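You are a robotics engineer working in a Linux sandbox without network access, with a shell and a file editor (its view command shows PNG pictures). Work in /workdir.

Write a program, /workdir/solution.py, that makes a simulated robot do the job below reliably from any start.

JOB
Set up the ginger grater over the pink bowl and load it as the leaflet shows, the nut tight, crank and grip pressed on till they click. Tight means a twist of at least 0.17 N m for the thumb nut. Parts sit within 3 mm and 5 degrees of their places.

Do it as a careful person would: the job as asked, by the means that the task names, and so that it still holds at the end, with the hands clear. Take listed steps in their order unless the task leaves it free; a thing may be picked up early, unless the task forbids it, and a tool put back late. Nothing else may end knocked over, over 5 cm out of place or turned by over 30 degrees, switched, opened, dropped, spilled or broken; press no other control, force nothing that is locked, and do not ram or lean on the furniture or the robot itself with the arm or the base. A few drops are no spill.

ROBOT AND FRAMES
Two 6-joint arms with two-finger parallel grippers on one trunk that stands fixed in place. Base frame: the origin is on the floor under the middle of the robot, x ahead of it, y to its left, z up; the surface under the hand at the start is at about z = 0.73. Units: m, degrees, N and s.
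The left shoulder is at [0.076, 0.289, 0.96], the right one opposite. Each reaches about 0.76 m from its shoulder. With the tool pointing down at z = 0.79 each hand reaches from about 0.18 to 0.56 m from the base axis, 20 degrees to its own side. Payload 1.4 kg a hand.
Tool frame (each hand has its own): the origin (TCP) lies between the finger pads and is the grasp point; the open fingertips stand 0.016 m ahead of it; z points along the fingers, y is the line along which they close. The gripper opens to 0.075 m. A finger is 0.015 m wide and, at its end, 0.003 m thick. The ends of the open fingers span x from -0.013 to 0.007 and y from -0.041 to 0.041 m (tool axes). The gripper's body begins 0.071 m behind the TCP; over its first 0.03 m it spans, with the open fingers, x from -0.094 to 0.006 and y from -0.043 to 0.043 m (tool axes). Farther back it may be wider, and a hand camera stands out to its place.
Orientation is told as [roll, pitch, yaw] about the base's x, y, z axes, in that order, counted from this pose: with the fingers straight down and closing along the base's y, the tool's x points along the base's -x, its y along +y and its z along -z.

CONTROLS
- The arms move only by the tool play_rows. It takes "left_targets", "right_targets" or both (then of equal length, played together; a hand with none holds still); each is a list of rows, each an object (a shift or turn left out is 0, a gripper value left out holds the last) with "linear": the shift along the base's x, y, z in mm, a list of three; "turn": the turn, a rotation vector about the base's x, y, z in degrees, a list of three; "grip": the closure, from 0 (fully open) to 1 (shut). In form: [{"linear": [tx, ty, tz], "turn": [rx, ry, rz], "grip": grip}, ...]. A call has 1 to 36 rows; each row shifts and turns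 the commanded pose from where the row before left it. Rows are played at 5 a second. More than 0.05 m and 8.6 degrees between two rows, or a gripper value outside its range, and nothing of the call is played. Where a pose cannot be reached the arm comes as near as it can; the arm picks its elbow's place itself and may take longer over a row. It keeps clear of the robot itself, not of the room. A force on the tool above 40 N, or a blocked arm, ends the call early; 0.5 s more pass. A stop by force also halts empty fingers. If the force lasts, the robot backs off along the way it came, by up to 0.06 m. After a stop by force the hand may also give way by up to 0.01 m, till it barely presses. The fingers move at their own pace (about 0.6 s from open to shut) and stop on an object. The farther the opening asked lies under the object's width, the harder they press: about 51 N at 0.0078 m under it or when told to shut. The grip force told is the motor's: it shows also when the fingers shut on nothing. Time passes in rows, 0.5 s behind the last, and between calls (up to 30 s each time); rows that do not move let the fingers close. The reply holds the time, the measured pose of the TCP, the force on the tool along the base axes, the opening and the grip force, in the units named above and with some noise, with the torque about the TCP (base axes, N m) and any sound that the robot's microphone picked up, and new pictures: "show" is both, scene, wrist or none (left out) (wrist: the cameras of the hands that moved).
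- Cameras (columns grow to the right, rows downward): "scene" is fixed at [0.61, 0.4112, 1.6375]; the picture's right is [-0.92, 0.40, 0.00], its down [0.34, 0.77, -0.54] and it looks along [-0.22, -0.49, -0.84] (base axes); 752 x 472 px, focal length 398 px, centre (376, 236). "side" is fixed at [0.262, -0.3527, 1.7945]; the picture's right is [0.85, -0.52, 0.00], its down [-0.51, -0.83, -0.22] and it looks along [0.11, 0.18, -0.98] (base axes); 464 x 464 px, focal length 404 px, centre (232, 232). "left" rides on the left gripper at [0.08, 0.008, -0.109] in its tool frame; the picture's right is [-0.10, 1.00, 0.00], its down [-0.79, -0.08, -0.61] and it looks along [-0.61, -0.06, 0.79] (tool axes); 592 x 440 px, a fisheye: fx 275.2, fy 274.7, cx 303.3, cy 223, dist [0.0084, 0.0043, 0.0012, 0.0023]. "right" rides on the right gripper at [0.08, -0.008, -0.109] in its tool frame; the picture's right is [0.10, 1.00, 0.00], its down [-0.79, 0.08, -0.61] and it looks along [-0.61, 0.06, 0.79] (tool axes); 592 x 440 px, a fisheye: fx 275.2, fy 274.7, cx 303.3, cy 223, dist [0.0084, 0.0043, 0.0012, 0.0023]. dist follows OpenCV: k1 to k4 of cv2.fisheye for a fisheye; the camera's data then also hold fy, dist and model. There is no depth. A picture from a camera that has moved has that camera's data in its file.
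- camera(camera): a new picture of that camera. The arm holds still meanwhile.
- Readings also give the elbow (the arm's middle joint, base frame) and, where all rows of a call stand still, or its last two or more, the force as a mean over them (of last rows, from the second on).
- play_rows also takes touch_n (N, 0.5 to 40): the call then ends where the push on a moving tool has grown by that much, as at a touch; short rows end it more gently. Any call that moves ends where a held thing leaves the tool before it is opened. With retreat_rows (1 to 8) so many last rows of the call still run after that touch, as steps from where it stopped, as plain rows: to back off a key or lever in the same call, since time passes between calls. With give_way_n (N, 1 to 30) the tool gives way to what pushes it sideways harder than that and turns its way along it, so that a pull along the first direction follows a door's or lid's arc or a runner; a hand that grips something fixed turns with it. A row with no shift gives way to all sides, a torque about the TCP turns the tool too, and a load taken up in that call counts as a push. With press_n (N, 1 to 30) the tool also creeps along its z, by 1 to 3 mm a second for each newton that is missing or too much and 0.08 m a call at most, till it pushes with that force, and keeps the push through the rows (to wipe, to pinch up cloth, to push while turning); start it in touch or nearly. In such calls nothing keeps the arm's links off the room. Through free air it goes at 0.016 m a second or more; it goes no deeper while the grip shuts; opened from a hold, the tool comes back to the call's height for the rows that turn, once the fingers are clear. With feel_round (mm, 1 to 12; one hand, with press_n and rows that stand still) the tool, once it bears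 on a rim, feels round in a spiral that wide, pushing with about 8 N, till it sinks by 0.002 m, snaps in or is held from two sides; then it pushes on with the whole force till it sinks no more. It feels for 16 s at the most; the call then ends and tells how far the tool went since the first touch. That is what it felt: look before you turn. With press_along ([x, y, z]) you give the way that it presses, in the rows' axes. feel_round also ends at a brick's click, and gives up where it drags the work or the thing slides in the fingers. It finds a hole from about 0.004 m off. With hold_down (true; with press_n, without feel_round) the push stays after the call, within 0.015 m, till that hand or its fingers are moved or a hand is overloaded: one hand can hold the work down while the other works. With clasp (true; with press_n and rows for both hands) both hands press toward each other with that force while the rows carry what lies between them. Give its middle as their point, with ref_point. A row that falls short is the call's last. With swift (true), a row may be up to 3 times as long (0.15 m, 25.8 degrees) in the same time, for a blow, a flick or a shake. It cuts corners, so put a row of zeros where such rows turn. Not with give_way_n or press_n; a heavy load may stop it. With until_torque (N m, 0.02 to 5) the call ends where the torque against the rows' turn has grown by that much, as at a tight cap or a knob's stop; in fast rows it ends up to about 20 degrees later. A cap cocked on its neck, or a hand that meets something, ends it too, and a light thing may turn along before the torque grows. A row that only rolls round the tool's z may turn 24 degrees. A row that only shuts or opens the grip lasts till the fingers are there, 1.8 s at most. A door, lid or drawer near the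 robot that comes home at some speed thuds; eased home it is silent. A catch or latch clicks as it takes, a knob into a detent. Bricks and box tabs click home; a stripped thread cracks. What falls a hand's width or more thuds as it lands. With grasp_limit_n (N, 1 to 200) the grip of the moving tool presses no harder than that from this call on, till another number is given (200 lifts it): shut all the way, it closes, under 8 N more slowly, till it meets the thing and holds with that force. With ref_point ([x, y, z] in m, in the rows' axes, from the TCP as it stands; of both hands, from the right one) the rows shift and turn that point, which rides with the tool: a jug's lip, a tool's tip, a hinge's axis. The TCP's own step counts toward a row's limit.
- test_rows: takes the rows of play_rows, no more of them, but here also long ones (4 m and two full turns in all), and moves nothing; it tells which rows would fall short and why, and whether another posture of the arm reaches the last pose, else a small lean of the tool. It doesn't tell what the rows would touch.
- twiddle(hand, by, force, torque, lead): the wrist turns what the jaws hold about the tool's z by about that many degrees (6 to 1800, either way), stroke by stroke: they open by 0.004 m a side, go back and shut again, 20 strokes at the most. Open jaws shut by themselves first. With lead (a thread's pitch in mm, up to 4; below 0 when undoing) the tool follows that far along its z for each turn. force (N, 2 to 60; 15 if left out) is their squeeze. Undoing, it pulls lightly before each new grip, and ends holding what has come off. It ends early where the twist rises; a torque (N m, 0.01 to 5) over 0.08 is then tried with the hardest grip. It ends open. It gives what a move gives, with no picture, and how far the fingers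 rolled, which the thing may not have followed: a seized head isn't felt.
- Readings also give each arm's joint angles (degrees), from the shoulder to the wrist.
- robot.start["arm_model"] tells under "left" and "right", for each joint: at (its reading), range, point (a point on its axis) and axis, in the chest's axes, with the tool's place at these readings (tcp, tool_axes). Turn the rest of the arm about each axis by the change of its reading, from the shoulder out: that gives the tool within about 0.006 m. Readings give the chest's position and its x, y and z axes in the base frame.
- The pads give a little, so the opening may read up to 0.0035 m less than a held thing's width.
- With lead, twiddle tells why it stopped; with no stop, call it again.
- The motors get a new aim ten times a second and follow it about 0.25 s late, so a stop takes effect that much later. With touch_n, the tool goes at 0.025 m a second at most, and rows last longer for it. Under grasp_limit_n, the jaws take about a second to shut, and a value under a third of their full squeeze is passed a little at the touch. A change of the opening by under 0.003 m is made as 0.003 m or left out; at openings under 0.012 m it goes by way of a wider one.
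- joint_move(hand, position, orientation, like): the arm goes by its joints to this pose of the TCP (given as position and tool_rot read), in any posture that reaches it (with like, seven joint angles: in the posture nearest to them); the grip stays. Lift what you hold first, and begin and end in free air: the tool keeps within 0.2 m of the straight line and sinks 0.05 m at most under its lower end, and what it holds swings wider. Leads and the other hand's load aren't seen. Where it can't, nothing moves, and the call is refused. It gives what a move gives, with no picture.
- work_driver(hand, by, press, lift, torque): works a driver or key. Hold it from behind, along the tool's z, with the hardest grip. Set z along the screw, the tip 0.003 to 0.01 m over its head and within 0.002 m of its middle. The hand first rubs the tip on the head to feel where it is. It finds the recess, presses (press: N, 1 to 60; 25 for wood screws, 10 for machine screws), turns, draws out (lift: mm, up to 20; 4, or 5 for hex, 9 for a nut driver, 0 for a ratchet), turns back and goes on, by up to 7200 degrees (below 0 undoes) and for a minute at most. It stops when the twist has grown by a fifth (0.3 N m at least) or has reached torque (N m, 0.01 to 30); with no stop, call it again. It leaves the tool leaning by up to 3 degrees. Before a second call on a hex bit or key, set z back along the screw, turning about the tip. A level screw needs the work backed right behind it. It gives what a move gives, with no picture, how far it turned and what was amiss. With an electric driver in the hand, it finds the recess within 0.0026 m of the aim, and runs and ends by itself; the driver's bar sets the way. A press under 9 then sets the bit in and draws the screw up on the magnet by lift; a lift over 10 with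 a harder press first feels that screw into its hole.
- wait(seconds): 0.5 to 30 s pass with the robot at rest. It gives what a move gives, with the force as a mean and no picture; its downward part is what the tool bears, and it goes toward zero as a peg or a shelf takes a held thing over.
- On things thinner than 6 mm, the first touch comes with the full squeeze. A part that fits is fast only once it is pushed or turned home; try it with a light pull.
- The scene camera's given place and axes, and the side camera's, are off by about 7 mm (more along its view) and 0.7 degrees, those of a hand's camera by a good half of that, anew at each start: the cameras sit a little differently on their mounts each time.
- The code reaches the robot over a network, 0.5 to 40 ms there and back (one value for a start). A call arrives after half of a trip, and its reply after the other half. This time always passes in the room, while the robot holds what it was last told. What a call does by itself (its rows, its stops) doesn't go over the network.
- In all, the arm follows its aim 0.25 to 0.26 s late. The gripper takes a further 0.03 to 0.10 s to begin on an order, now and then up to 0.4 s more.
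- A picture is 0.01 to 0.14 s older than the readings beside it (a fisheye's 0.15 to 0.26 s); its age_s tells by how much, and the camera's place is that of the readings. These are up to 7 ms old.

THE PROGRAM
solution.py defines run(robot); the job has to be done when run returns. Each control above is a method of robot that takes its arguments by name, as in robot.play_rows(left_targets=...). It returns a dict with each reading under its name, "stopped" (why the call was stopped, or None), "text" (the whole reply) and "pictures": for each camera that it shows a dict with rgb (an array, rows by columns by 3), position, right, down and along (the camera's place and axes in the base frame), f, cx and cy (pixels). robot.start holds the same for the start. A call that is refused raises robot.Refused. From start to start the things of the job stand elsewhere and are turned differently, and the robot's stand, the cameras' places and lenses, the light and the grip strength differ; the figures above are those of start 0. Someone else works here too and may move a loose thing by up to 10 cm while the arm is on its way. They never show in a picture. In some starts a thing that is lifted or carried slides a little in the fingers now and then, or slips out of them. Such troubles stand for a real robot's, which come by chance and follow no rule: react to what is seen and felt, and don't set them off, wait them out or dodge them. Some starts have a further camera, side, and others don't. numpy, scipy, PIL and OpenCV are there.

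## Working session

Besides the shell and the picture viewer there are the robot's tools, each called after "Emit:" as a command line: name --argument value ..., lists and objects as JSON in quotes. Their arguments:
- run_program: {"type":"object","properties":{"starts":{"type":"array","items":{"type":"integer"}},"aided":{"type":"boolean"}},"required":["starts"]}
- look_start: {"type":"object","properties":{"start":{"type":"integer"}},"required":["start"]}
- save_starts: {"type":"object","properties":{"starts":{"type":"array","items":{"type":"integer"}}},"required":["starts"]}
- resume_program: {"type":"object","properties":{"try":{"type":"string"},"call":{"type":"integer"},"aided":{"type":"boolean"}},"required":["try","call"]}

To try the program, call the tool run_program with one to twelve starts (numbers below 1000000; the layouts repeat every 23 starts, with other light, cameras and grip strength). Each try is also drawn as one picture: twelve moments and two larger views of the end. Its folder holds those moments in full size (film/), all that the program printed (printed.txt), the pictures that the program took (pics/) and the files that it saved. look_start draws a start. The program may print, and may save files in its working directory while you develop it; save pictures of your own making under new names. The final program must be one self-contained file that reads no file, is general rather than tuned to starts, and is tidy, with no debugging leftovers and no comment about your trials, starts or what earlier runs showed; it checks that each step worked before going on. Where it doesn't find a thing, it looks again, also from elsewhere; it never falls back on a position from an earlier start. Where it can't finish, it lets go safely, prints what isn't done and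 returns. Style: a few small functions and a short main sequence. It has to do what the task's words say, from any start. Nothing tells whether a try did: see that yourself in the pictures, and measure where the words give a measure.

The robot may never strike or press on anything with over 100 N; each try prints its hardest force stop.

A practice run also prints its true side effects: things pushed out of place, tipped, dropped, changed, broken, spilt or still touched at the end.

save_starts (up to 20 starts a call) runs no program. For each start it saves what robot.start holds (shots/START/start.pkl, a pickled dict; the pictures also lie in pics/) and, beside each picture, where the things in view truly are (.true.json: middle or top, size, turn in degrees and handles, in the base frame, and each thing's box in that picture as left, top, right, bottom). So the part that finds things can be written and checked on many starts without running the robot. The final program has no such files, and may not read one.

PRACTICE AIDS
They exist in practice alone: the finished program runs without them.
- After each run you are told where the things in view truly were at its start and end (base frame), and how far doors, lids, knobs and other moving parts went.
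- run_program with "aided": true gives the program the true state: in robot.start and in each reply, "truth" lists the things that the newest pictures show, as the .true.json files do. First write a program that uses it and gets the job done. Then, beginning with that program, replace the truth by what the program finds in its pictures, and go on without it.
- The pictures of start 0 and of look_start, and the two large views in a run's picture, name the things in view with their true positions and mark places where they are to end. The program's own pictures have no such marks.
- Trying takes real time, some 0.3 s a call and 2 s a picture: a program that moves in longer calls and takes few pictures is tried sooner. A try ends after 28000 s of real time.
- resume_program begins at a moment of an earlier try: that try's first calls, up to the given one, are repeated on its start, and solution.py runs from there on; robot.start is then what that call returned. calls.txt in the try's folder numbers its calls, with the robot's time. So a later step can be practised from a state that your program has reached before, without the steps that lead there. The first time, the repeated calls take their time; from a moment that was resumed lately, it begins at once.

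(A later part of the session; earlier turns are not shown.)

```bash
cd /workdir; grep -n -i -A7 "^GINGER\|^HOPPER\|^PUSHER\|^HOUSING" src/30_parts.py | cut -c1-190; cat dev/m.py | cut -c1-200
```

```text
89:HOUSING = Kind(Shape([lathe([(-39.3, 30), (39.3, 30)], BARREL), box((-37, 34.06), both(20.9), (67.3, 97)),
90-                      box((-14.5, 25.6), both(17.5), (0, 21))],
91-                     [lathe([(-39.3, 25.76), (34, 25.76)], BARREL), lathe([(34, 8.5), (39.3, 8.5)], BARREL),
92-                      box((-33.9, 31), both(17.8), (83.6, 97)), box(both(28.8, -1.5), both(14.6), (52.3, 83.6)),
93-                      wedge(square(12, 0, 5.5), square(10.4, 2, 5.5)), box(*square(10.4, (2, 18), 5.5))], tint=RED),
94-               [(41.8, pinch((0, 0, 88))), (60, pinch((0, 0, 52.3))), (40.1, pinch((5.5, 0, 10), 90, bite=0)),
95-                *((3.1, pinch((x, 0, 93), 90, bite=4)) for x in (32.5, -35.5))],
96-               twin=half_turn("z"), weight=1.6)
--
113:HOPPER = Kind(Shape([box(both(32), both(17.55), (0, 56))], [box(both(28.9), both(14.45), (0, 56))], tint=GLASS, matt=False),
114-              [(35.1, pinch((0, 0, 44))), (64, pinch((0, 0, 44), 90))], 2, squeeze=20)
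115:GINGER = Kind(Shape([lathe([(0, 11.4), (36, 11.4)])], tint=TAN), [(22.8, pinch((0, 0, 33), bite=4)), (22.8, pinch((0, 0, 27), bite=5))], ROUND, squeeze=6)
116:PUSHER = Kind(Shape([box(both(28), both(13.6), (2, 45)), wedge((both(26), both(11.6), 0), (both(28), both(13.6), 2)),
117-                     wedge((both(28), both(13.6), 45), (both(26), both(11.6), 47)),
118-                     lathe([(47, 8), (56.5, 12.9), (66.8, 12.9), (69, 10)], creases=(1, 2))], tint=TAN),
119-              [(27.2, pinch((0, 0, 39), bite=7)), (56, pinch((0, 0, 39), 90, bite=7))], 2, weight=0.7)
120-POSTS = np.array([(60, 30, 25), (60, -52.1, 25)])
121-POST_HOLDS = [Kind(BASE.shape, [(width, pinch(post, yaw, 5, tilts=range(-40, 41, 10))) for yaw in range(0, 180, 15)])
122-              for post, width in zip(POSTS, (8, 5.8))]
123-HUB_PRESS = Kind(CRANK.shape, [(0, pinch((0, 0, 28), yaw, 0, lean, (-15, 0, 15))) for yaw in range(0, 180, 15) for lean in (-30, -15, 0, 15, 30)])

_pd=plan_drags
def plan_drags(w,b):
    r=_pd(w,b); log('plan',w.base.pose[:2,3],yaw_of(w.base.pose),*[(p,round(s[-1].real),round(s[-1].imag),round(np.angle(h[-1],deg=True))) for p,s,h in r[0]],r[1]); return r
_attempt,_steps=attempt,steps
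_STOP=None
def attempt(w,name,step,arg):
    log('STEP',name); ok=_attempt(w,name,step,arg)
    if step is survey: log(*[f'{t.name[:4]} {t.known:.1f}/{t.lead:.2f}' for t in w.loose])
    if not ok: snap(w,'x')
    if ok: snap(w,str([s[0] for s in _steps(w)].index(name)))
    return ok and name!=_STOP
def steps(w):
    _D.world=w
    if _RESUME: restore(w,_RESUME[1])
    return _steps(w)[_RESUME[2]+1 if _RESUME else 0:]
run=harness(run)
```

```bash
cd /workdir; sed -n 1,68p src/30_parts.py | cut -c1-170; sed -n 124,129p src/30_parts.py| cut -c1-200; cat dev/t_dbg.py | cut -c1-220; python3 -c "import mujoco"
```

```text
# ---------------------------------------------------------------- the parts

def both(half, middle=0.0):
    return middle - half, middle + half


def square(half, z, x=0.0, y=0.0):
    return both(half, x), both(half, y), z


def base_shape():
    posts = [lathe([(15.65, 2.9), (31, 2.9)], shift(60, -52.1)), lathe([(15.65, 4), (26.7, 4), (28.2, 2.5)], shift(60, 30), (1,))]
    corners = [[[94.2 * x, 64.1 * y, 9.8, -y * math.sin(a), x * math.cos(a), 0, 5.8, 0, side, 4]]
               for x, y, side in itertools.product((1, -1), repeat=3) for a in np.radians([15, 30, 45, 60, 75])]
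    return Shape([box(both(100), both(69.9), (4, 15.65), 5.8), *posts], [], [ring(shift(-39, 0, 16.4), 34.8, 2.3), *corners], RED, (0, 19))


def bowl_shape():
    wall = [(0, 28), (10, 42), (22, 52), (38, 59), (60, 62)]
    shape = Shape([lathe(wall)], [lathe([(max(h, 3), r - 3) for h, r in wall] + [(99, 59)])], tint=PINK)
    flank = ring(shift(z=48), 25, 50) * (0.4, 0.4, 1, 1, 1, 1, 1, 1, 1, 2)
    shape.lines = np.vstack([ring(shift(z=60), 63.5), flank[flank[:, 8] == 1]])
    shape.half[:2] = 63.5
    return shape


def finger_shape():
    tip, middle, root = ((-5.6, 7.7), (-0.7, 1.75), 12.5), ((-26.7, 8.1), (0.2, 6.3), -14.5), ((-48.6, 8.5), (1.1, 16.7), -40)
    shape = Shape([wedge(middle, tip), wedge(root, middle), wedge(((-66, 9), (1.5, 23), -60), root)], tint=DARK)
    shape.lines = shape.lines[shape.lines[:, 2] > -39.9]
    return shape


def pinch(point, yaw=0.0, bite=8.0, lean=0.0, tilts=range(-180, 180, 10)):
    """Tool poses that close on a point along one line, with the fingertips so far past the point."""
    return [shift(*point) @ turn("z", yaw) @ turn("x", lean) @ turn("z", flip) @ turn("y", 180 + tilt) @ shift(z=bite - 16)
            for flip in (0, 180) for tilt in tilts]


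def half_turn(axis, *point):
    return shift(*point) @ turn(axis, 180) @ inv(shift(*point))


def stances(shape, folds):
    """The ways in which a shape may come to lie when it falls over."""
    points = shape.middle + shape.half * np.random.default_rng(0).uniform(-1, 1, (4000, 3))
    centre, planes = points[shape.gap(points) < 0].mean(0), ConvexHull(shape.corners).equations
    for down in [(0, 0, -1), (1, 0, 0), (0, 1, 0), (-1, 0, 0), (0, -1, 0), (0, 0, 1)][:{1: 6, 2: 3}.get(folds, 2)]:
        for _ in range(9):
            *down, offset = planes[np.argmin(planes[:, :3] @ down / (planes[:, :3] @ centre + planes[:, 3]))]
        roll = math.degrees(math.atan2(down[1], down[0])) * (folds < 4)
        yield shift(z=-offset) @ turn("y", math.degrees(math.acos(-round(down[2], 6)))) @ turn("z", -roll)


def stance_near(rests, pose):
    """Which of the rests a pose is nearest to, and that rest turned as the pose is."""
    way = np.argmax(rests[:, 2, :3] @ pose[2, :3])
    return way, turn("z", yaw_of(pose @ inv(rests[way]))) @ rests[way]


class Kind:
    """What is known of a part beforehand. It looks the same so many folds round its z, and goes into place down its z.
    Its twin is the half turn after which it looks nearly the same."""

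    def __init__(self, shape, pinches=(), folds=1, rests=(EYE,), squeeze=200, twin=None, weight=0.3):
        self.shape, self.rests, self.squeeze, self.twin, self.weight = shape, np.array(rests), squeeze, twin, weight
        self.folds = turn("z", np.arange(folds) * 360 / folds)
        self.falls = np.array([*rests, *(s for s in stances(shape, folds) if abs(s[2, 2] - rests[0][2, 2]) > 0.3)])
GRIP_CLAMP = Kind(GRIP.shape, [(47, pinch((0, 0, 8), bite=6, lean=90))])
TOWER = Shape([box((-103, 100), both(70), (0, 76)), box((-10, 150), both(35), (0, 210))])
CRADLED = shift(9, 0, 34) @ turn("y", -90)
CRADLE = Kind(Shape([box(both(45), both(34), (0, 24))], tint=TAN), folds=2)


exec(open("/workdir/dev/t_plan.py").read().split("if __name__")[0])
import zlib,base64
def state(run,tag,n=None):
    d=glob.glob(f'../runs/{run}')[0]; R_=pickle.load(open(d+'/rec.pkl','rb')); w=world(int(d.split('start')[1])%23)
    globals()['photograph']=lambda a:a.lens
    restore(w,base64.b64encode(zlib.compress(R_[1][tag][1])))
    for m in R_[2] if n else []:
        if m[0]<=n: a=getattr(w,m[1]); a.aim,a.read=m[4],m[5]; a.correct(0)
    return w,R_
def why(a,th,tool,width):
    w=a.world; j=a.joints_for(tool); c,r=arm_balls(a,j,width); out=[]
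    for nm,pl in [('trunk',(TRUNK,EYE))]+[(t.name,(t.shape,t.pose)) for t in w.things if t is not th and t.known]:
        g=gap_to([pl],c[:,None],r); 
        if g.min()<8: out.append((nm,round(float(g.min()),1),at(inv(tool),c[g.argmin()]).round().tolist()))
    print(j.round(),'slack',slack(j).round(1),out,'fence',fence_gap(w,c,r).round())
def whynot(a,t,k=None,pose=None,n=3,spare=24):
    k=k or t.kind; tools=((t.pose if pose is None else pose)@k.folds)[:,None]@k.grasps
    j=a.joints_for(tools); ok=(slack(j)>2)&(tools[...,2,2]<.1); print('reach',ok.sum(),'sound',(ok&sound_grasps(k)).sum()); ok&=sound_grasps(k)
    if not ok.any(): return
    wd=opening(np.broadcast_to(k.widths,ok.shape)[ok],spare); g=elbow_room(a,t,j[ok],wd)
    for b in np.argsort(-g)[:n]: print('  gap',g[b].round(1),wd[b],tools[ok][b][2,:3].round(2),end=' '); why(a,t,tools[ok][b],wd[b])
```

```bash
cd /workdir/dev; cat > t_drop.py <<'E'
import mujoco,numpy as np,itertools
from scipy.spatial.transform import Rotation as Rt
print(mujoco.__version__)
def model(mu,tc,seg):
    drum=''.join(f'<geom type="box" size=".035 {0.025*np.tan(np.pi/seg)} .001" pos="0 {-.024*np.sin(a)} {-.025+.024*np.cos(a)}" euler="{np.degrees(a)} 0 0"/>' for a in np.arange(seg)*2*np.pi/seg+.06) if seg else '<geom type="cylinder" size=".025 .035" pos="0 0 -.025" euler="0 90 0"/>'
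    w=''.join(f'<geom type="box" size=".002 .02 .032" pos="{s*.031} 0 .03"/><geom type="box" size=".033 .002 .032" pos="0 {s*.0165} .03"/>' for s in(1,-1))
    return mujoco.MjModel.from_xml_string(f'<mujoco><option timestep=".002" cone="elliptic"><flag multiccd="enable"/></option><default><geom friction="{mu}" solref="{tc} 1"/></default><worldbody>{drum}{w}<body><freejoint/><geom type="cylinder" size=".0114 .018" mass=".015"/></body></worldbody></mujoco>')
rg=np.random.default_rng(0)
for mu,tc,seg in itertools.product((.3,.9),(.004,.01),(0,16)):
    m=model(mu,tc,seg); d=mujoco.MjData(m); out=[]
    for h in (5,10,15,24,35):
        n=0; xs=[]
        for _ in range(60):
            mujoco.mj_resetData(m,d); d.qpos[:3]=(.0125,rg.normal(0,.001),.018+h/1000); d.qpos[3:]=np.roll(Rt.from_rotvec(rg.normal(0,1.5,3),degrees=True).as_quat(),1); d.qvel[3:]=rg.normal(0,.5,3)
            mujoco.mj_step(m,d,400); n+=d.xmat[1][8]<.9; xs.append(d.qpos[0]*1000-12.5)
        out.append((h,int(n),round(float(np.percentile(np.abs(xs),80)),1)))
    print(mu,tc,seg,out)
E
timeout 200 python3 t_drop.py
```

```text
3.10.0
0.3 0.004 0 [(5, 0, 1.9), (10, 0, 2.7), (15, 0, 3.2), (24, 14, 19.9), (35, 17, 19.9)]
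0.3 0.004 16 [(5, 0, 1.5), (10, 0, 2.8), (15, 0, 3.6), (24, 4, 4.0), (35, 24, 20.4)]
0.3 0.01 0 [(5, 0, 0.6), (10, 0, 0.6), (15, 0, 1.0), (24, 0, 1.1), (35, 0, 1.8)]
0.3 0.01 16 [(5, 0, 0.8), (10, 0, 1.2), (15, 0, 1.8), (24, 0, 2.5), (35, 0, 2.4)]
0.9 0.004 0 [(5, 0, 0.7), (10, 0, 0.7), (15, 0, 0.8), (24, 12, 5.6), (35, 13, 13.2)]
0.9 0.004 16 [(5, 0, 0.6), (10, 0, 0.8), (15, 0, 1.0), (24, 2, 1.2), (35, 4, 1.5)]
0.9 0.01 0 [(5, 0, 0.6), (10, 0, 0.7), (15, 0, 0.9), (24, 0, 1.0), (35, 0, 1.1)]
0.9 0.01 16 [(5, 0, 0.7), (10, 0, 0.7), (15, 0, 0.9), (24, 0, 0.9), (35, 0, 0.9)]
```

```bash
cd /workdir/dev; python3 - <<'E'
from sub import *
sub('30','''GINGER = Kind(Shape([lathe([(0, 11.4), (36, 11.4)])], tint=TAN), [(22.8, pinch((0, 0, 33), bite=4)), (22.8, pinch((0, 0, 27), bite=5))], ROUND, squeeze=6)''',
'''GINGER = Kind(Shape([lathe([(0, 11.4), (36, 11.4)])], tint=TAN),
              [(22.8, pinch((0, 0, 33), bite=3.3, tilts=range(-60, 61, 5)) @ shift(-2)), (22.8, pinch((0, 0, 27), bite=5))], ROUND, squeeze=6)''')
E
python3 build.py m; cat > t_gin.py <<'E'
exec(open('t_dbg.py').read())
for run in sys.argv[1:]:
    w,_=state(run,'10'); g=w.ginger
    for along in (12,-12):
      print(run,along,end=' ')
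      for short in (8,11,14,18,22):
        s=Seat(g,w.hopper,ginger_place(along),62,short=short,spare=-5)
        print(short,[round(float(s.costs(a).min()),1) for a in w.arms],end=' ')
      print()
E
python3 t_gin.py 051_start5{1,3,6,7,9} 051_start62 049_start1
```

```text
051_start51 12 8 [inf, inf] 11 [inf, inf] 14 [inf, inf] 18 [5.4, 6.4] 22 [3.8, 4.5] 
051_start51 -12 8 [inf, inf] 11 [inf, inf] 14 [inf, inf] 18 [5.2, inf] 22 [3.7, 5.2] 
051_start53 12 8 [inf, inf] 11 [inf, inf] 14 [inf, inf] 18 [6.0, 5.3] 22 [4.3, 3.8] 
051_start53 -12 8 [inf, inf] 11 [inf, inf] 14 [inf, inf] 18 [5.5, 5.6] 22 [4.0, 4.1] 
051_start56 12 8 [inf, inf] 11 [inf, inf] 14 [inf, inf] 18 [inf, 5.0] 22 [4.3, 3.4] 
051_start56 -12 8 [inf, inf] 11 [inf, inf] 14 [inf, inf] 18 [5.5, 5.2] 22 [3.9, 3.6] 
051_start57 12 8 [inf, inf] 11 [inf, inf] 14 [inf, inf] 18 [5.2, 5.5] 22 [3.7, 4.0] 
051_start57 -12 8 [inf, inf] 11 [inf, inf] 14 [inf, inf] 18 [5.1, 6.0] 22 [3.6, 4.4] 
051_start59 12 8 [inf, inf] 11 [inf, inf] 14 [inf, inf] 18 [6.3, 4.9] 22 [4.4, 3.3] 
051_start59 -12 8 [inf, inf] 11 [inf, inf] 14 [inf, inf] 18 [5.5, 5.0] 22 [4.0, 3.4] 
051_start62 12 8 [inf, inf] 11 [inf, inf] 14 [inf, inf] 18 [6.5, 5.0] 22 [4.3, 3.4] 
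051_start62 -12 8 [inf, inf] 11 [inf, inf] 14 [inf, inf] 18 [5.4, 5.2] 22 [3.9, 3.6] 
049_start1 12 8 [inf, inf] 11 [inf, inf] 14 [inf, inf] 18 [5.4, 5.1] 22 [3.9, 3.5] 
049_start1 -12 8 [inf, inf] 11 [inf, inf] 14 [inf, inf] 18 [5.2, 5.3] 22 [3.6, 3.8] 
```

```bash
cd /workdir/dev; grep -n "^ROUND" ../src/*; cat > t_gin2.py <<'E'
exec(open('t_dbg.py').read())
w,_=state('051_start53','10'); g=w.ginger
for along in (12,5):
  for short in (10,14,18):
    print(along,short); whynot(w.right,g,pose=w.hopper.pose@ginger_place(along)@shift(z=short),n=1,spare=-7)
E
python3 t_gin2.py
```

```text
../src/30_parts.py:75:ROUND = 24
12 10
reach 744 sound 744
  gap 1.9 15.8 [-0.3 -0.  -0.9] [ 40.  31.  75.  60. -17.  48.] slack 26.2 [('hopper', 1.9, [5.0, 11.0, -7.0])] fence 336.0
12 14
reach 730 sound 730
  gap 1.9 15.8 [-0.3 -0.  -0.9] [ 40.  31.  74.  61. -17.  48.] slack 25.3 [('hopper', 1.9, [5.0, 11.0, -7.0])] fence 338.0
12 18
reach 718 sound 718
  gap 2.9 15.8 [-0.3 -0.  -0.9] [ 40.  31.  74.  62. -17.  48.] slack 24.4 [('hopper', 2.9, [-12.0, 10.0, 2.0])] fence 340.0
5 10
reach 726 sound 726
  gap 1.9 15.8 [-0.3 -0.  -0.9] [ 41.  33.  73.  61. -17.  49.] slack 25.2 [('hopper', 1.9, [5.0, 11.0, -7.0])] fence 335.0
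5 14
reach 714 sound 714
  gap 1.9 15.8 [-0.3 -0.  -0.9] [ 41.  32.  72.  62. -17.  49.] slack 24.3 [('hopper', 1.9, [5.0, 11.0, -7.0])] fence 337.0
5 18
reach 700 sound 700
  gap 2.9 15.8 [-0.3 -0.  -0.9] [ 41.  32.  71.  63. -17.  49.] slack 23.4 [('hopper', 2.9, [-12.0, 10.0, 2.0])] fence 339.0
```

```bash
cd /workdir/dev; python3 - <<'E'
from sub import *
sub('79','''np.clip(25 - abs(first), 12.5, 16.5)''','''np.clip(25 - abs(first), 12, 16.5)''')
sub('79','''spare=-4) for short in (22, 27, 32, 38)]''','''spare=-5) for short in (18, 22, 27, 32, 38)]''')
sub('79','''        for height in np.linspace(50, seat.short, 8):
            nudge(arm, seat.over(height))
            if seat.miss[2] > height + 5:
                break
        settle(arm, seat.over(max(seat.miss[2] + 1.5, seat.short)))
        let_go(arm, hopper, 4.5)
''','''        lower(arm, seat)
        let_go(arm, hopper, 4.5)
''')
sub('79','''def load_ginger(ginger):
    """Lowers a chunk into the free end of the hopper as far as the fingers go in, and lets it go upright."""''','''def lower(arm, seat):
    """Takes the held chunk down as far as the fingers go into the hopper, since a longer fall may topple it."""
    with contextlib.suppress(Blocked):
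        for height in np.linspace(50, seat.short - 9, 12):
            nudge(arm, seat.over(height))
            if seat.miss[2] > height + 5 and height < seat.short:
                break
        settle(arm, seat.over(max(seat.miss[2], height)), 1, 2)


def load_ginger(ginger):
    """Stands a chunk in the free end of the hopper."""''')
E
python3 build.py m '051_start53' 10; grep -n "class Blocked" -A3 ../src/*
```

```text
resume /workdir/runs/051_start53 call 1022
../src/10_geometry.py:21:class Blocked(Setback):
../src/10_geometry.py-22-    """An arm does not get to where it was to go."""
../src/10_geometry.py-23-
../src/10_geometry.py-24-
```

Emit:
resume_program --try "051_start53" --call 1022 --aided true

```text
start 53: the program ran to its end; ended at 1624 s after 195 calls; force stops 0; side effects: none; picture: runs/052_start53/film.png
truly, at the start (base frame, m): grater base middle [0.459, -0.043, 0.745], turned -14.0 degrees; catch bowl middle [0.614, 0.207, 0.76], turned 103.0 degrees; grater column middle [0.574, -0.334, 0.765], turned 63.0 degrees; drum housing middle [0.453, -0.223, 0.778], turned -177.0 degrees; grating drum middle [0.462, 0.228, 0.764], turned 114.0 degrees; feed hopper middle [0.448, -0.32, 0.758], turned -63.0 degrees; ginger chunk middle [0.571, 0.427, 0.748], turned -55.0 degrees; ginger chunk middle [0.553, 0.324, 0.748], turned -95.0 degrees; pusher middle [0.492, -0.523, 0.764], turned -57.0 degrees; thumb nut middle [0.516, -0.416, 0.739], turned -106.0 degrees; grater crank middle [0.425, -0.419, 0.74], turned 21.0 degrees; crank grip middle [0.366, -0.302, 0.742], turned -84.0 degrees; drum cradle middle [0.458, 0.237, 0.742], turned -66.0 degrees
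truly, at the end (base frame, m): grater base middle [0.417, 0.032, 0.745], turned -101.0 degrees; catch bowl middle [0.425, 0.07, 0.774], turned 34.0 degrees; grater column middle [0.394, -0.025, 0.779], turned -101.0 degrees; drum housing middle [0.406, -0.021, 0.844], turned -103.0 degrees; grating drum middle [0.407, -0.018, 0.847], turned 167.0 degrees; feed hopper middle [0.407, -0.02, 0.907], turned 77.0 degrees; ginger chunk middle [0.408, -0.007, 0.89], turned -147.0 degrees; ginger chunk middle [0.402, -0.035, 0.89], turned -107.0 degrees; pusher middle [0.405, -0.019, 0.943], turned 77.0 degrees; thumb nut middle [0.355, -0.017, 0.76], turned 100.0 degrees; grater crank middle [0.393, -0.076, 0.821], turned 169.0 degrees; crank grip middle [0.388, -0.091, 0.792], turned -13.0 degrees; drum cradle middle [0.457, 0.236, 0.742], turned -66.0 degrees
The grater is set up and loaded.
```

```bash
cd /workdir; ./L 052_start53 | grep "miss\|LAG\|STEP\|let_go\|pick\|!\|see . .*ginger 0.[0-9]* [12][0-9] " | cut -c1-120
```

```text
1024 STEP first ginger
1028 > pick left ginger [-3.4 0.9 45.4 20.3 153.8 -4.5] 22.80
1060 miss [-0.4 0. 61.8 -0.1 0.3 -0.1]
1062 miss [-0.5 -0.2 54.3 0. 0.3 -0.]
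1064 miss [-0.1 -0.4 50.6 0.1 0.4 -0.1]
1065 miss [0.2 -0.4 46.5 0.3 -0. 0.]
1066 miss [-0.8 -0.1 42.9 0.3 0.1 0.]
1067 miss [0.4 1.2 39.7 -0.2 -0.2 0.1]
1068 miss [1.1 0.3 38.6 -0.1 -0.2 -0.]
1069 miss [0.7 0.8 32.7 -0. -0.2 -0.]
1070 miss [-0.9 0.1 27.4 0. 0. -0.1]
1071 miss [0.6 0.3 25.5 -0. -0.1 -0.]
1072 miss [-0.2 -0.9 22. -0. -0.2 -0.1]
1073 miss [-0.1 0.5 17.6 0. 0.1 0.3]
1074 miss [1.2 -1.3 17.1 -0.3 -0.4 0.2]
1075 miss [2.3 -0.5 16.4 -0.6 -0.8 0.]
1076 > let_go left hopper 4.50
1083 see l ginger 0.58 21 d [2. -0.8 1. 0.7 1.2 -0.] sd 2.39 err [11.6 -4.5 1.8]
1083 STEP second ginger
1085 > pick left second_ginger [-4. -4. 44.6 -56.1 135.5 17.7] 22.80
1109 > let_go left _
1116 > pick right second_ginger [-1.8 -3.1 45.4 -78.7 136.3 17.5] 22.80
1122 LAG [0.8 0.8 -4.4]
1125 LAG [0.7 0.7 -4.]
1147 miss [-0.7 -0.4 63.7 0. 0. 0.]
1150 miss [0.1 -1.1 54.4 -0.1 0.2 -0.1]
1152 miss [0.4 -0.2 52.3 -0.1 0.1 -0.1]
1153 miss [0.8 -0.4 47.5 -0.1 0.1 -0.1]
1154 miss [-0.2 -1.6 41.8 -0.1 0.1 0.]
1155 miss [-0.6 0.2 42. -0.2 0.1 0.1]
1156 miss [0.5 1.5 40.3 0.2 -0.4 0.2]
1157 miss [1. 0. 39.3 0.1 -0.2 0.]
1158 miss [0.6 1.2 34.6 0.2 -0.3 0.]
1159 miss [0.8 1. 34.5 0.3 -0.6 0.]
1160 miss [1.3 0.4 33.8 0.6 -0.8 -0.1]
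1160 > let_go right hopper 4.50
1166 see l second_ginger 0.54 19 d [0.2 -1.3 -0.2 1.1 0.1 -0.] sd 2.58 err [11.7 -8.7 1.4]
1169 see r second_ginger 0.73 24 d [0.1 -1.8 1.1 0.7 0.3 0.1] sd 2.91 err [10.6 -8.7 1.4]
1169 STEP pusher
1171 > pick right pusher [3.1 -0. 47.5 177.3 -0. -31.3] 27.20
1200 miss [-1.3 0.1 28.1 0.1 0.1 0.1]
1202 miss [-0.9 -0.4 18.9 -0.1 -0.1 0.1]
1203 miss [-0.9 -0.6 17.8 -0.1 -0.1 0.1]
1210 miss [-0.6 -0. -0.5 0.4 -0.1 0.1]
1210 > let_go right hopper
1213 miss [0.2 1.3 -0.2 0.6 -0.1 0.3]
```

```bash
cd /workdir/dev; cat > t_push.py <<'E'
exec(open('t_dbg.py').read())
run,tag,lo,hi=sys.argv[1],sys.argv[2],int(sys.argv[3]),int(sys.argv[4])
w,R_=state(run,tag); Fm=getattr(w,sys.argv[5]).pose if len(sys.argv)>5 else EYE
for m in R_[2]:
    if lo<=m[0]<=hi:
        a=getattr(w,m[1]); a.aim,a.read=m[4],m[5]; a.correct(0); print(m[0],m[1],'tip',at(inv(Fm)@a.pose,(2,0,16)).round(1),'push',(Fm[:3,:3].T@a.push).round(1))
E
python3 t_push.py 052_start53 11 1070 1079 hopper;  python3 t_push.py 052_start53 12 1153 1163 hopper; python3 - <<'E'
exec(open('t_dbg.py').read())
for t in('11','12'):
    w,_=state('052_start53',t); print(w.ginger.place[:3,3],w.second_ginger.place[:3,3])
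E
```

```text
1070 left tip [ 9.6 -0.3 49.5] push [-0.2 -0.3  0.3]
1071 left tip [ 9.3  1.2 47.6] push [-0.  -0.1 -0.1]
1072 left tip [10.4  0.4 44. ] push [-0.1 -0.1 -0.3]
1073 left tip [ 9.2  0.6 39.7] push [ 0.1  0.1 -0.5]
1074 left tip [10.7  1.6 39.2] push [ 0.1  0.4 -1.5]
1075 left tip [ 9.8  2.5 38.5] push [ 0.2  0.5 -2.7]
1076 left tip [10.3  1.3 38.4] push [ 0.1  0.3 -2.7]
1077 left tip [10.4  1.1 38.7] push [-0.3 -0.6  0.5]
1079 left tip [  6.4 -17.3  78.7] push [-0.2 -0.3  1.2]
1153 right tip [-19.7   2.4  70.9] push [-0.3  0.1 -0.6]
1154 right tip [-18.2   2.2  65.2] push [ 0.2 -0.3  0.6]
1155 right tip [-19.6   0.9  65.4] push [-0.1 -0.1  0.4]
1156 right tip [-20.9   1.1  63.7] push [ 0.3 -0.2  0.5]
1157 right tip [-20.    2.3  62.7] push [-0.3  0.1 -0.9]
1158 right tip [-20.8   1.4  58. ] push [-0.   0.  -0.8]
1159 right tip [-20.6   1.5  57.9] push [-0.1  0.  -1.7]
1160 right tip [-20.1   2.3  57.3] push [-0.4  0.2 -3.7]
1161 right tip [-20.3   1.5  58.7] push [ 0.3 -0.1  0.1]
1163 right tip [ 0.5  2.8 99.4] push [ 0.1 -0.1  0.7]
[ 9.3 -0.5 -5.9] [592.5 418.4 730. ]
[ 9.6 -0.5 -6. ] [-11.9  -0.8  -6. ]
```

```bash
cd /workdir/dev; cat > t_drop2.py <<'E'
src=open('t_drop.py').read().split('rg=np')[0].replace('<body><freejoint/><geom type="cylinder" size=".0114 .018" mass=".015"/></body>','<body><freejoint/><geom type="cylinder" size=".0114 .018" mass=".015"/></body>'*2)
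exec(src); rg=np.random.default_rng(0)
def drop(m,d,x,h,lean=0,other=None):
    mujoco.mj_resetData(m,d); d.qpos[:3]=(x/1e3,rg.normal(0,.001),.018+h/1000); d.qpos[3:7]=np.roll(Rt.from_rotvec(rg.normal((0,-lean,0),1.5,3),degrees=True).as_quat(),1); d.qvel[3:6]=rg.normal(0,.5,3)
    d.qpos[7:10]=(1,0,0) if other is None else (other/1e3,rg.normal(0,.001),.0185)
    mujoco.mj_step(m,d,450); return d.xmat[1][8]<.99 or (d.xmat[2][8]<.99 if other else d.qpos[0]<.0065)
for mu,tc,seg in itertools.product((.3,.6,.9),(.004,),(0,16)):
    m=model(mu,tc,seg); d=mujoco.MjData(m)
    print(mu,seg,[(c,int(sum(drop(m,d,*c) for _ in range(100)))) for c in ((12.5,24),(12.5,17),(11.5,13),(10.5,9),(12.5,9,4),(15,35,0,-11),(14,25,0,-11),(12.5,17,0,-12))])
E
timeout 500 python3 t_drop2.py
```

```text
3.10.0
0.3 0 [((12.5, 24), 15), ((12.5, 17), 0), ((11.5, 13), 1), ((10.5, 9), 0), ((12.5, 9, 4), 0), ((15, 35, 0, -11), 0), ((14, 25, 0, -11), 0), ((12.5, 17, 0, -12), 0)]
0.3 16 [((12.5, 24), 8), ((12.5, 17), 0), ((11.5, 13), 0), ((10.5, 9), 0), ((12.5, 9, 4), 0), ((15, 35, 0, -11), 0), ((14, 25, 0, -11), 0), ((12.5, 17, 0, -12), 0)]
0.6 0 [((12.5, 24), 27), ((12.5, 17), 0), ((11.5, 13), 0), ((10.5, 9), 0), ((12.5, 9, 4), 0), ((15, 35, 0, -11), 0), ((14, 25, 0, -11), 0), ((12.5, 17, 0, -12), 0)]
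0.6 16 [((12.5, 24), 4), ((12.5, 17), 0), ((11.5, 13), 0), ((10.5, 9), 1), ((12.5, 9, 4), 0), ((15, 35, 0, -11), 0), ((14, 25, 0, -11), 0), ((12.5, 17, 0, -12), 0)]
0.9 0 [((12.5, 24), 14), ((12.5, 17), 0), ((11.5, 13), 0), ((10.5, 9), 0), ((12.5, 9, 4), 0), ((15, 35, 0, -11), 0), ((14, 25, 0, -11), 0), ((12.5, 17, 0, -12), 0)]
0.9 16 [((12.5, 24), 2), ((12.5, 17), 0), ((11.5, 13), 0), ((10.5, 9), 0), ((12.5, 9, 4), 0), ((15, 35, 0, -11), 0), ((14, 25, 0, -11), 0), ((12.5, 17, 0, -12), 0)]
```

```bash
cd /workdir/dev; python3 - <<'E'
from sub import *
sub('79','''    first = world.ginger.place[0, 3] if ginger is not world.ginger else -13
    along = -math.copysign(np.clip(25 - abs(first), 12, 16.5), first)
''','''    first = world.ginger.place[0, 3]
    along = 11.3 if ginger is world.ginger else -math.copysign(np.clip(25 - abs(first), 12, 15.5), first)
''')
E
python3 build.py m; ./F 7 17
```

```text
7 calls 480 drags 2 downs 2 lim 0 site [429.  23.] -101.0 31s []
17 calls 518 drags 4 downs 3 lim 0 site [389. 100.] -95.0 35s []
```

Emit:
run_program --starts '[63,64,65,66,67,68,54,48,46,50]' --aided true

```text
start 63: the program ran to its end; ended at 1304 s after 937 calls; force stops 0; side effects: none; picture: runs/053_start63/film.png
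truly, at the start (base frame, m): grater base middle [0.58, 0.055, 0.745], turned 33.0 degrees; catch bowl middle [0.553, 0.39, 0.76], turned 89.0 degrees; grater column middle [0.381, -0.352, 0.765], turned -62.0 degrees; drum housing middle [0.655, -0.125, 0.778], turned -84.0 degrees; grating drum middle [0.399, 0.312, 0.764], turned 71.0 degrees; feed hopper middle [0.531, -0.121, 0.758], turned 170.0 degrees; ginger chunk middle [0.472, 0.527, 0.748], turned -168.0 degrees; ginger chunk middle [0.428, 0.417, 0.748], turned -170.0 degrees; pusher middle [0.373, -0.239, 0.764], turned 116.0 degrees; thumb nut middle [0.571, -0.43, 0.739], turned 42.0 degrees; grater crank middle [0.363, 0.056, 0.74], turned 157.0 degrees; crank grip middle [0.37, -0.081, 0.742], turned 97.0 degrees; drum cradle middle [0.402, 0.321, 0.742], turned -109.0 degrees
truly, at the end (base frame, m): grater base middle [0.4, 0.019, 0.745], turned -94.0 degrees; catch bowl middle [0.402, 0.057, 0.774], turned 50.0 degrees; grater column middle [0.383, -0.04, 0.779], turned -94.0 degrees; drum housing middle [0.394, -0.036, 0.844], turned -94.0 degrees; grating drum middle [0.394, -0.032, 0.847], turned 177.0 degrees; feed hopper middle [0.531, -0.121, 0.758], turned 170.0 degrees; ginger chunk middle [0.472, 0.527, 0.748], turned -168.0 degrees; ginger chunk middle [0.428, 0.417, 0.748], turned -170.0 degrees; pusher middle [0.373, -0.239, 0.764], turned 116.0 degrees; thumb nut middle [0.343, -0.037, 0.76], turned -42.0 degrees; grater crank middle [0.388, -0.092, 0.821], turned 179.0 degrees; crank grip middle [0.408, -0.102, 0.742], turned -69.0 degrees; drum cradle middle [0.401, 0.321, 0.742], turned -109.0 degrees
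grip: the right hand cannot get at the grip
grip: the right hand cannot get at the grip
grip: the right hand cannot get at the grip
grip: the right hand cannot get at the grip
grip: the right hand cannot get at the grip
grip: the right hand cannot get at the grip
grip: the right hand cannot get at the grip
grip: the right hand cannot get at the grip
Not done: grip, letting the crank hang, hopper, first ginger, second ginger, pusher

start 64: the program ran to its end; ended at 1669 s after 1263 calls; force stops 0; side effects: none; picture: runs/053_start64/film.png
truly, at the start (base frame, m): grater base middle [0.567, 0.038, 0.745], turned 84.0 degrees; catch bowl middle [0.468, 0.241, 0.76], turned 104.0 degrees; grater column middle [0.467, -0.174, 0.765], turned 178.0 degrees; drum housing middle [0.562, -0.192, 0.778], turned -53.0 degrees; grating drum middle [0.3, 0.147, 0.764], turned 75.0 degrees; feed hopper middle [0.348, -0.215, 0.758], turned 173.0 degrees; ginger chunk middle [0.45, 0.476, 0.748], turned -124.0 degrees; ginger chunk middle [0.349, 0.506, 0.748], turned 148.0 degrees; pusher middle [0.621, -0.315, 0.764], turned -43.0 degrees; thumb nut middle [0.407, -0.043, 0.739], turned -77.0 degrees; grater crank middle [0.33, -0.065, 0.74], turned -132.0 degrees; crank grip middle [0.514, -0.404, 0.742], turned 61.0 degrees; drum cradle middle [0.303, 0.156, 0.742], turned -105.0 degrees
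truly, at the end (base frame, m): grater base middle [0.412, 0.002, 0.745], turned -117.0 degrees; catch bowl middle [0.43, 0.036, 0.774], turned 77.0 degrees; grater column middle [0.374, -0.046, 0.779], turned -117.0 degrees; drum housing middle [0.386, -0.046, 0.844], turned -117.0 degrees; grating drum middle [0.388, -0.044, 0.847], turned 152.0 degrees; feed hopper middle [0.388, -0.045, 0.907], turned -117.0 degrees; ginger chunk middle [0.394, -0.034, 0.89], turned -18.0 degrees; ginger chunk middle [0.381, -0.056, 0.89], turned 45.0 degrees; pusher middle [0.388, -0.044, 0.943], turned 63.0 degrees; thumb nut middle [0.338, -0.028, 0.76], turned -25.0 degrees; grater crank middle [0.359, -0.096, 0.821], turned 155.0 degrees; crank grip middle [0.349, -0.109, 0.792], turned -28.0 degrees; drum cradle middle [0.302, 0.156, 0.742], turned -105.0 degrees
The grater is set up and loaded.

start 65: the program ran to its end; ended at 1535 s after 1183 calls; force stops 0; side effects: none; picture: runs/053_start65/film.png
truly, at the start (base frame, m): grater base middle [0.422, -0.044, 0.745], turned 4.0 degrees; catch bowl middle [0.578, 0.127, 0.76], turned 168.0 degrees; grater column middle [0.312, -0.368, 0.765], turned 74.0 degrees; drum housing middle [0.621, -0.024, 0.778], turned 141.0 degrees; grating drum middle [0.312, 0.133, 0.764], turned 74.0 degrees; feed hopper middle [0.548, -0.26, 0.758], turned 52.0 degrees; ginger chunk middle [0.678, 0.285, 0.748], turned -171.0 degrees; ginger chunk middle [0.613, 0.381, 0.748], turned 154.0 degrees; pusher middle [0.659, -0.377, 0.764], turned 49.0 degrees; thumb nut middle [0.418, -0.252, 0.739], turned -25.0 degrees; grater crank middle [0.347, -0.164, 0.74], turned 171.0 degrees; crank grip middle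 [0.462, -0.336, 0.742], turned -41.0 degrees; drum cradle middle [0.315, 0.142, 0.742], turned -106.0 degrees
truly, at the end (base frame, m): grater base middle [0.359, -0.059, 0.745], turned -109.0 degrees; catch bowl middle [0.372, -0.024, 0.774], turned 121.0 degrees; grater column middle [0.328, -0.112, 0.779], turned -109.0 degrees; drum housing middle [0.34, -0.111, 0.844], turned -109.0 degrees; grating drum middle [0.341, -0.108, 0.847], turned 161.0 degrees; feed hopper middle [0.34, -0.109, 0.907], turned 71.0 degrees; ginger chunk middle [0.344, -0.094, 0.89], turned 151.0 degrees; ginger chunk middle [0.338, -0.12, 0.89], turned 27.0 degrees; pusher middle [0.339, -0.108, 0.943], turned 71.0 degrees; thumb nut middle [0.29, -0.099, 0.76], turned 162.0 degrees; grater crank middle [0.321, -0.164, 0.821], turned 164.0 degrees; crank grip middle [0.315, -0.178, 0.792], turned -19.0 degrees; drum cradle middle [0.314, 0.142, 0.742], turned -107.0 degrees
The grater is set up and loaded.

start 66: the program ran to its end; ended at 1610 s after 1248 calls; force stops 0; side effects: none; picture: runs/053_start66/film.png
truly, at the start (base frame, m): grater base middle [0.478, -0.023, 0.745], turned -99.0 degrees; catch bowl middle [0.651, 0.141, 0.76], turned -89.0 degrees; grater column middle [0.395, -0.372, 0.765], turned 150.0 degrees; drum housing middle [0.502, -0.23, 0.778], turned -22.0 degrees; grating drum middle [0.367, 0.224, 0.764], turned 108.0 degrees; feed hopper middle [0.593, -0.354, 0.758], turned 13.0 degrees; ginger chunk middle [0.544, 0.408, 0.748], turned 89.0 degrees; ginger chunk middle [0.554, 0.207, 0.748], turned -13.0 degrees; pusher middle [0.5, -0.328, 0.764], turned -70.0 degrees; thumb nut middle [0.545, -0.483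, 0.739], turned 17.0 degrees; grater crank middle [0.644, 0.018, 0.74], turned -111.0 degrees; crank grip middle [0.674, -0.348, 0.742], turned -26.0 degrees; drum cradle middle [0.364, 0.233, 0.742], turned -72.0 degrees
truly, at the end (base frame, m): grater base middle [0.44, -0.029, 0.745], turned -118.0 degrees; catch bowl middle [0.459, 0.005, 0.774], turned -108.0 degrees; grater column middle [0.401, -0.076, 0.779], turned -118.0 degrees; drum housing middle [0.413, -0.077, 0.844], turned -116.0 degrees; grating drum middle [0.415, -0.074, 0.847], turned 154.0 degrees; feed hopper middle [0.414, -0.075, 0.907], turned 63.0 degrees; ginger chunk middle [0.412, -0.084, 0.89], turned 30.0 degrees; ginger chunk middle [0.423, -0.061, 0.89], turned -159.0 degrees; pusher middle [0.414, -0.075, 0.942], turned 63.0 degrees; thumb nut middle [0.366, -0.058, 0.76], turned 57.0 degrees; grater crank middle [0.386, -0.126, 0.821], turned 156.0 degrees; crank grip middle [0.377, -0.139, 0.793], turned -26.0 degrees; drum cradle middle [0.364, 0.233, 0.742], turned -72.0 degrees
The grater is set up and loaded.

start 67: the program ran to its end; ended at 1755 s after 1317 calls; force stops 0; side effects: none; picture: runs/053_start67/film.png
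truly, at the start (base frame, m): grater base middle [0.552, 0.015, 0.745], turned -74.0 degrees; catch bowl middle [0.474, 0.266, 0.76], turned 166.0 degrees; grater column middle [0.517, -0.198, 0.765], turned -78.0 degrees; drum housing middle [0.395, -0.273, 0.778], turned 159.0 degrees; grating drum middle [0.306, 0.158, 0.764], turned 101.0 degrees; feed hopper middle [0.585, -0.391, 0.758], turned 70.0 degrees; ginger chunk middle [0.275, 0.333, 0.748], turned -165.0 degrees; ginger chunk middle [0.63, 0.198, 0.748], turned -43.0 degrees; pusher middle [0.312, -0.431, 0.764], turned 5.0 degrees; thumb nut middle [0.343, -0.074, 0.739], turned 154.0 degrees; grater crank middle [0.641, -0.295, 0.74], turned 63.0 degrees; crank grip middle [0.379, -0.183, 0.742], turned 48.0 degrees; drum cradle middle [0.304, 0.167, 0.742], turned -79.0 degrees
truly, at the end (base frame, m): grater base middle [0.425, 0.022, 0.745], turned -115.0 degrees; catch bowl middle [0.442, 0.056, 0.774], turned 145.0 degrees; grater column middle [0.388, -0.028, 0.779], turned -115.0 degrees; drum housing middle [0.4, -0.028, 0.844], turned -116.0 degrees; grating drum middle [0.402, -0.025, 0.847], turned 154.0 degrees; feed hopper middle [0.401, -0.026, 0.907], turned 64.0 degrees; ginger chunk middle [0.404, -0.018, 0.89], turned -118.0 degrees; ginger chunk middle [0.393, -0.04, 0.89], turned -55.0 degrees; pusher middle [0.399, -0.026, 0.943], turned 64.0 degrees; thumb nut middle [0.352, -0.01, 0.76], turned -95.0 degrees; grater crank middle [0.376, -0.079, 0.821], turned 159.0 degrees; crank grip middle [0.368, -0.093, 0.792], turned -26.0 degrees; drum cradle middle [0.304, 0.167, 0.742], turned -80.0 degrees
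pusher: the pusher slipped out of the fingers
pusher: the pusher slipped out of the fingers
The grater is set up and loaded.

start 68: the program ran to its end; ended at 1959 s after 1626 calls; force stops 0; side effects: none; picture: runs/053_start68/film.png
truly, at the start (base frame, m): grater base middle [0.512, 0.019, 0.745], turned 115.0 degrees; catch bowl middle [0.529, 0.32, 0.76], turned -81.0 degrees; grater column middle [0.424, -0.284, 0.765], turned -122.0 degrees; drum housing middle [0.665, -0.446, 0.778], turned 174.0 degrees; grating drum middle [0.365, 0.291, 0.764], turned 58.0 degrees; feed hopper middle [0.661, -0.12, 0.758], turned -95.0 degrees; ginger chunk middle [0.395, 0.491, 0.748], turned -21.0 degrees; ginger chunk middle [0.685, 0.235, 0.748], turned -59.0 degrees; pusher middle [0.62, -0.231, 0.764], turned -101.0 degrees; thumb nut middle [0.558, -0.224, 0.739], turned -71.0 degrees; grater crank middle [0.341, 0.05, 0.74], turned 153.0 degrees; crank grip middle [0.559, -0.386, 0.742], turned 102.0 degrees; drum cradle middle [0.37, 0.299, 0.742], turned -122.0 degrees
truly, at the end (base frame, m): grater base middle [0.435, -0.046, 0.745], turned -118.0 degrees; catch bowl middle [0.454, -0.012, 0.774], turned -127.0 degrees; grater column middle [0.397, -0.093, 0.779], turned -118.0 degrees; drum housing middle [0.409, -0.094, 0.844], turned -116.0 degrees; grating drum middle [0.41, -0.091, 0.847], turned 154.0 degrees; feed hopper middle [0.41, -0.092, 0.907], turned -116.0 degrees; ginger chunk middle [0.407, -0.102, 0.89], turned -123.0 degrees; ginger chunk middle [0.416, -0.079, 0.89], turned -91.0 degrees; pusher middle [0.411, -0.092, 0.942], turned -116.0 degrees; thumb nut middle [0.361, -0.075, 0.76], turned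 -48.0 degrees; grater crank middle [0.382, -0.143, 0.821], turned 157.0 degrees; crank grip middle [0.372, -0.156, 0.793], turned -26.0 degrees; drum cradle middle [0.37, 0.299, 0.742], turned -122.0 degrees
grip: the crank is not where it was
grip: the crank is not where it was
grip: the crank is not where it was
grip: the grip does not go in
grip: the crank is not where it was
first ginger: the fingers did not close on the ginger
The grater is set up and loaded.

start 54: the program ran to its end; ended at 2363 s after 1537 calls; force stops 0; side effects: none; picture: runs/053_start54/film.png
truly, at the start (base frame, m): grater base middle [0.587, -0.201, 0.745], turned 44.0 degrees; catch bowl middle [0.609, 0.03, 0.76], turned 10.0 degrees; grater column middle [0.339, -0.213, 0.765], turned 9.0 degrees; drum housing middle [0.402, -0.359, 0.778], turned 102.0 degrees; grating drum middle [0.48, 0.032, 0.764], turned 94.0 degrees; feed hopper middle [0.7, -0.464, 0.758], turned -158.0 degrees; ginger chunk middle [0.439, 0.221, 0.748], turned -153.0 degrees; ginger chunk middle [0.377, 0.117, 0.748], turned 81.0 degrees; pusher middle [0.403, -0.55, 0.764], turned -24.0 degrees; thumb nut middle [0.421, -0.181, 0.739], turned 103.0 degrees; grater crank middle [0.509, -0.415, 0.74], turned 88.0 degrees; crank grip middle [0.418, -0.476, 0.742], turned -151.0 degrees; drum cradle middle [0.48, 0.042, 0.742], turned -86.0 degrees
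truly, at the end (base frame, m): grater base middle [0.43, -0.101, 0.745], turned -126.0 degrees; catch bowl middle [0.453, -0.07, 0.774], turned 0.0 degrees; grater column middle [0.385, -0.143, 0.779], turned -126.0 degrees; drum housing middle [0.397, -0.145, 0.844], turned -124.0 degrees; grating drum middle [0.399, -0.143, 0.847], turned 147.0 degrees; feed hopper middle [0.7, -0.464, 0.758], turned -158.0 degrees; ginger chunk middle [0.439, 0.221, 0.748], turned -153.0 degrees; ginger chunk middle [0.377, 0.117, 0.748], turned 81.0 degrees; pusher middle [0.403, -0.55, 0.764], turned -24.0 degrees; thumb nut middle [0.353, -0.119, 0.76], turned 109.0 degrees; grater crank middle [0.386, -0.206, 0.842], turned -34.0 degrees; crank grip middle [0.394, -0.356, 0.742], turned 80.0 degrees
setting the base in reach: the base does not get to where both arms reach it
crank: the right hand met something
crank: the crank is not seen in its place
crank: not found: crank
crank: not found: crank
crank: not found: crank
crank: not found: crank
crank: not found: crank
crank: not found: crank
Not done: crank, grip, letting the crank hang, hopper, first ginger, second ginger, pusher

start 48: the program ran to its end; ended at 1426 s after 1126 calls; force stops 0; side effects: none; picture: runs/053_start48/film.png
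truly, at the start (base frame, m): grater base middle [0.379, -0.07, 0.745], turned 27.0 degrees; catch bowl middle [0.437, 0.233, 0.76], turned -100.0 degrees; grater column middle [0.257, -0.237, 0.765], turned -119.0 degrees; drum housing middle [0.543, -0.248, 0.778], turned -6.0 degrees; grating drum middle [0.272, 0.166, 0.764], turned 106.0 degrees; feed hopper middle [0.442, -0.223, 0.758], turned -167.0 degrees; ginger chunk middle [0.439, 0.099, 0.748], turned 0.0 degrees; ginger chunk middle [0.582, 0.279, 0.748], turned 178.0 degrees; pusher middle [0.284, -0.338, 0.764], turned -4.0 degrees; thumb nut middle [0.583, -0.423, 0.739], turned -5.0 degrees; grater crank middle [0.412, -0.394, 0.74], turned -87.0 degrees; crank grip middle [0.342, -0.457, 0.742], turned 38.0 degrees; drum cradle middle [0.269, 0.175, 0.742], turned -74.0 degrees
truly, at the end (base frame, m): grater base middle [0.352, -0.015, 0.745], turned -108.0 degrees; catch bowl middle [0.365, 0.021, 0.774], turned -136.0 degrees; grater column middle [0.323, -0.069, 0.779], turned -108.0 degrees; drum housing middle [0.335, -0.067, 0.844], turned -109.0 degrees; grating drum middle [0.336, -0.064, 0.847], turned 161.0 degrees; feed hopper middle [0.335, -0.065, 0.907], turned -109.0 degrees; ginger chunk middle [0.33, -0.079, 0.89], turned 86.0 degrees; ginger chunk middle [0.34, -0.056, 0.89], turned 145.0 degrees; pusher middle [0.335, -0.065, 0.943], turned -109.0 degrees; thumb nut middle [0.284, -0.056, 0.76], turned -143.0 degrees; grater crank middle [0.315, -0.12, 0.821], turned 163.0 degrees; crank grip middle [0.308, -0.134, 0.792], turned -19.0 degrees; drum cradle middle [0.269, 0.175, 0.742], turned -74.0 degrees
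The grater is set up and loaded.

start 46: the program ran to its end; ended at 674 s after 399 calls; force stops 0; side effects: none; picture: runs/053_start46/film.png
truly, at the start (base frame, m): grater base middle [0.462, -0.01, 0.745], turned 8.0 degrees; catch bowl middle [0.605, 0.185, 0.76], turned 108.0 degrees; grater column middle [0.667, -0.059, 0.765], turned -173.0 degrees; drum housing middle [0.602, -0.198, 0.778], turned -95.0 degrees; grating drum middle [0.365, 0.166, 0.764], turned 98.0 degrees; feed hopper middle [0.52, -0.355, 0.758], turned 180.0 degrees; ginger chunk middle [0.449, 0.218, 0.748], turned 70.0 degrees; ginger chunk middle [0.487, 0.151, 0.748], turned -65.0 degrees; pusher middle [0.552, -0.424, 0.764], turned 57.0 degrees; thumb nut middle [0.477, -0.558, 0.739], turned -2.0 degrees; grater crank middle [0.435, -0.243, 0.74], turned 63.0 degrees; crank grip middle [0.386, -0.411, 0.742], turned 21.0 degrees; drum cradle middle [0.363, 0.175, 0.742], turned -82.0 degrees
truly, at the end (base frame, m): grater base middle [0.413, -0.036, 0.745], turned -102.0 degrees; catch bowl middle [0.422, 0.001, 0.774], turned 107.0 degrees; grater column middle [0.701, -0.434, 0.765], turned 89.0 degrees; drum housing middle [0.448, -0.323, 0.778], turned -127.0 degrees; grating drum middle [0.365, 0.166, 0.764], turned 98.0 degrees; feed hopper middle [0.502, -0.371, 0.758], turned -175.0 degrees; ginger chunk middle [0.449, 0.218, 0.748], turned 70.0 degrees; ginger chunk middle [0.487, 0.151, 0.748], turned -65.0 degrees; pusher middle [0.531, -0.451, 0.764], turned 32.0 degrees; thumb nut middle [0.477, -0.558, 0.739], turned -2.0 degrees; grater crank middle [0.389, -0.29, 0.74], turned -54.0 degrees; crank grip middle [0.386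, -0.411, 0.742], turned 21.0 degrees; drum cradle middle [0.363, 0.175, 0.742], turned -82.0 degrees
setting the base in reach: a move was stopped: stopped in row 4 (right hand): the held thing left the tool; the commanded pose is now the measured one
column: the column slipped out of the fingers
column: no grasp suits the column
column: no grasp suits the column
column: no grasp suits the column
column: no grasp suits the column
column: no grasp suits the column
column: no grasp suits the column
column: no grasp suits the column
Not done: column, thumb nut, housing, drum, crank, grip, letting the crank hang, hopper, first ginger, second ginger, pusher

start 50: the program ran to its end; ended at 547 s after 370 calls; force stops 0; side effects: none; picture: runs/053_start50/film.png
truly, at the start (base frame, m): grater base middle [0.313, -0.03, 0.745], turned -119.0 degrees; catch bowl middle [0.525, 0.181, 0.76], turned 91.0 degrees; grater column middle [0.273, -0.187, 0.765], turned -87.0 degrees; drum housing middle [0.522, 0.016, 0.778], turned 54.0 degrees; grating drum middle [0.253, 0.185, 0.764], turned 74.0 degrees; feed hopper middle [0.323, -0.243, 0.758], turned -174.0 degrees; ginger chunk middle [0.393, 0.32, 0.748], turned -78.0 degrees; ginger chunk middle [0.438, 0.276, 0.748], turned -18.0 degrees; pusher middle [0.31, -0.551, 0.764], turned 28.0 degrees; thumb nut middle [0.457, -0.171, 0.739], turned 135.0 degrees; grater crank middle [0.338, -0.396, 0.74], turned -134.0 degrees; crank grip middle [0.243, -0.423, 0.742], turned 104.0 degrees; drum cradle middle [0.256, 0.194, 0.742], turned -106.0 degrees; leaflet middle [0.717, -0.062, 0.863], turned -90.0 degrees
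truly, at the end (base frame, m): grater base middle [0.302, -0.003, 0.745], turned -121.0 degrees; catch bowl middle [0.486, 0.182, 0.76], turned 114.0 degrees; grater column middle [0.273, -0.187, 0.765], turned -87.0 degrees; drum housing middle [0.522, 0.016, 0.778], turned 54.0 degrees; grating drum middle [0.253, 0.185, 0.764], turned 74.0 degrees; feed hopper middle [0.323, -0.243, 0.758], turned -174.0 degrees; ginger chunk middle [0.393, 0.32, 0.748], turned -78.0 degrees; ginger chunk middle [0.438, 0.276, 0.748], turned -18.0 degrees; pusher middle [0.31, -0.551, 0.764], turned 28.0 degrees; thumb nut middle [0.457, -0.171, 0.739], turned 135.0 degrees; grater crank middle [0.338, -0.396, 0.74], turned -134.0 degrees; crank grip middle [0.243, -0.423, 0.742], turned 104.0 degrees; drum cradle middle [0.256, 0.194, 0.742], turned -106.0 degrees
bowl: the base is not where it was
bowl: the base is not where it was
bowl: the base is not where it was
bowl: the base is not where it was
bowl: the base is not where it was
bowl: the base is not where it was
bowl: the base is not where it was
bowl: the base is not where it was
Not done: bowl, column, thumb nut, housing, drum, crank, grip, letting the crank hang, hopper, first ginger, second ginger, pusher
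```

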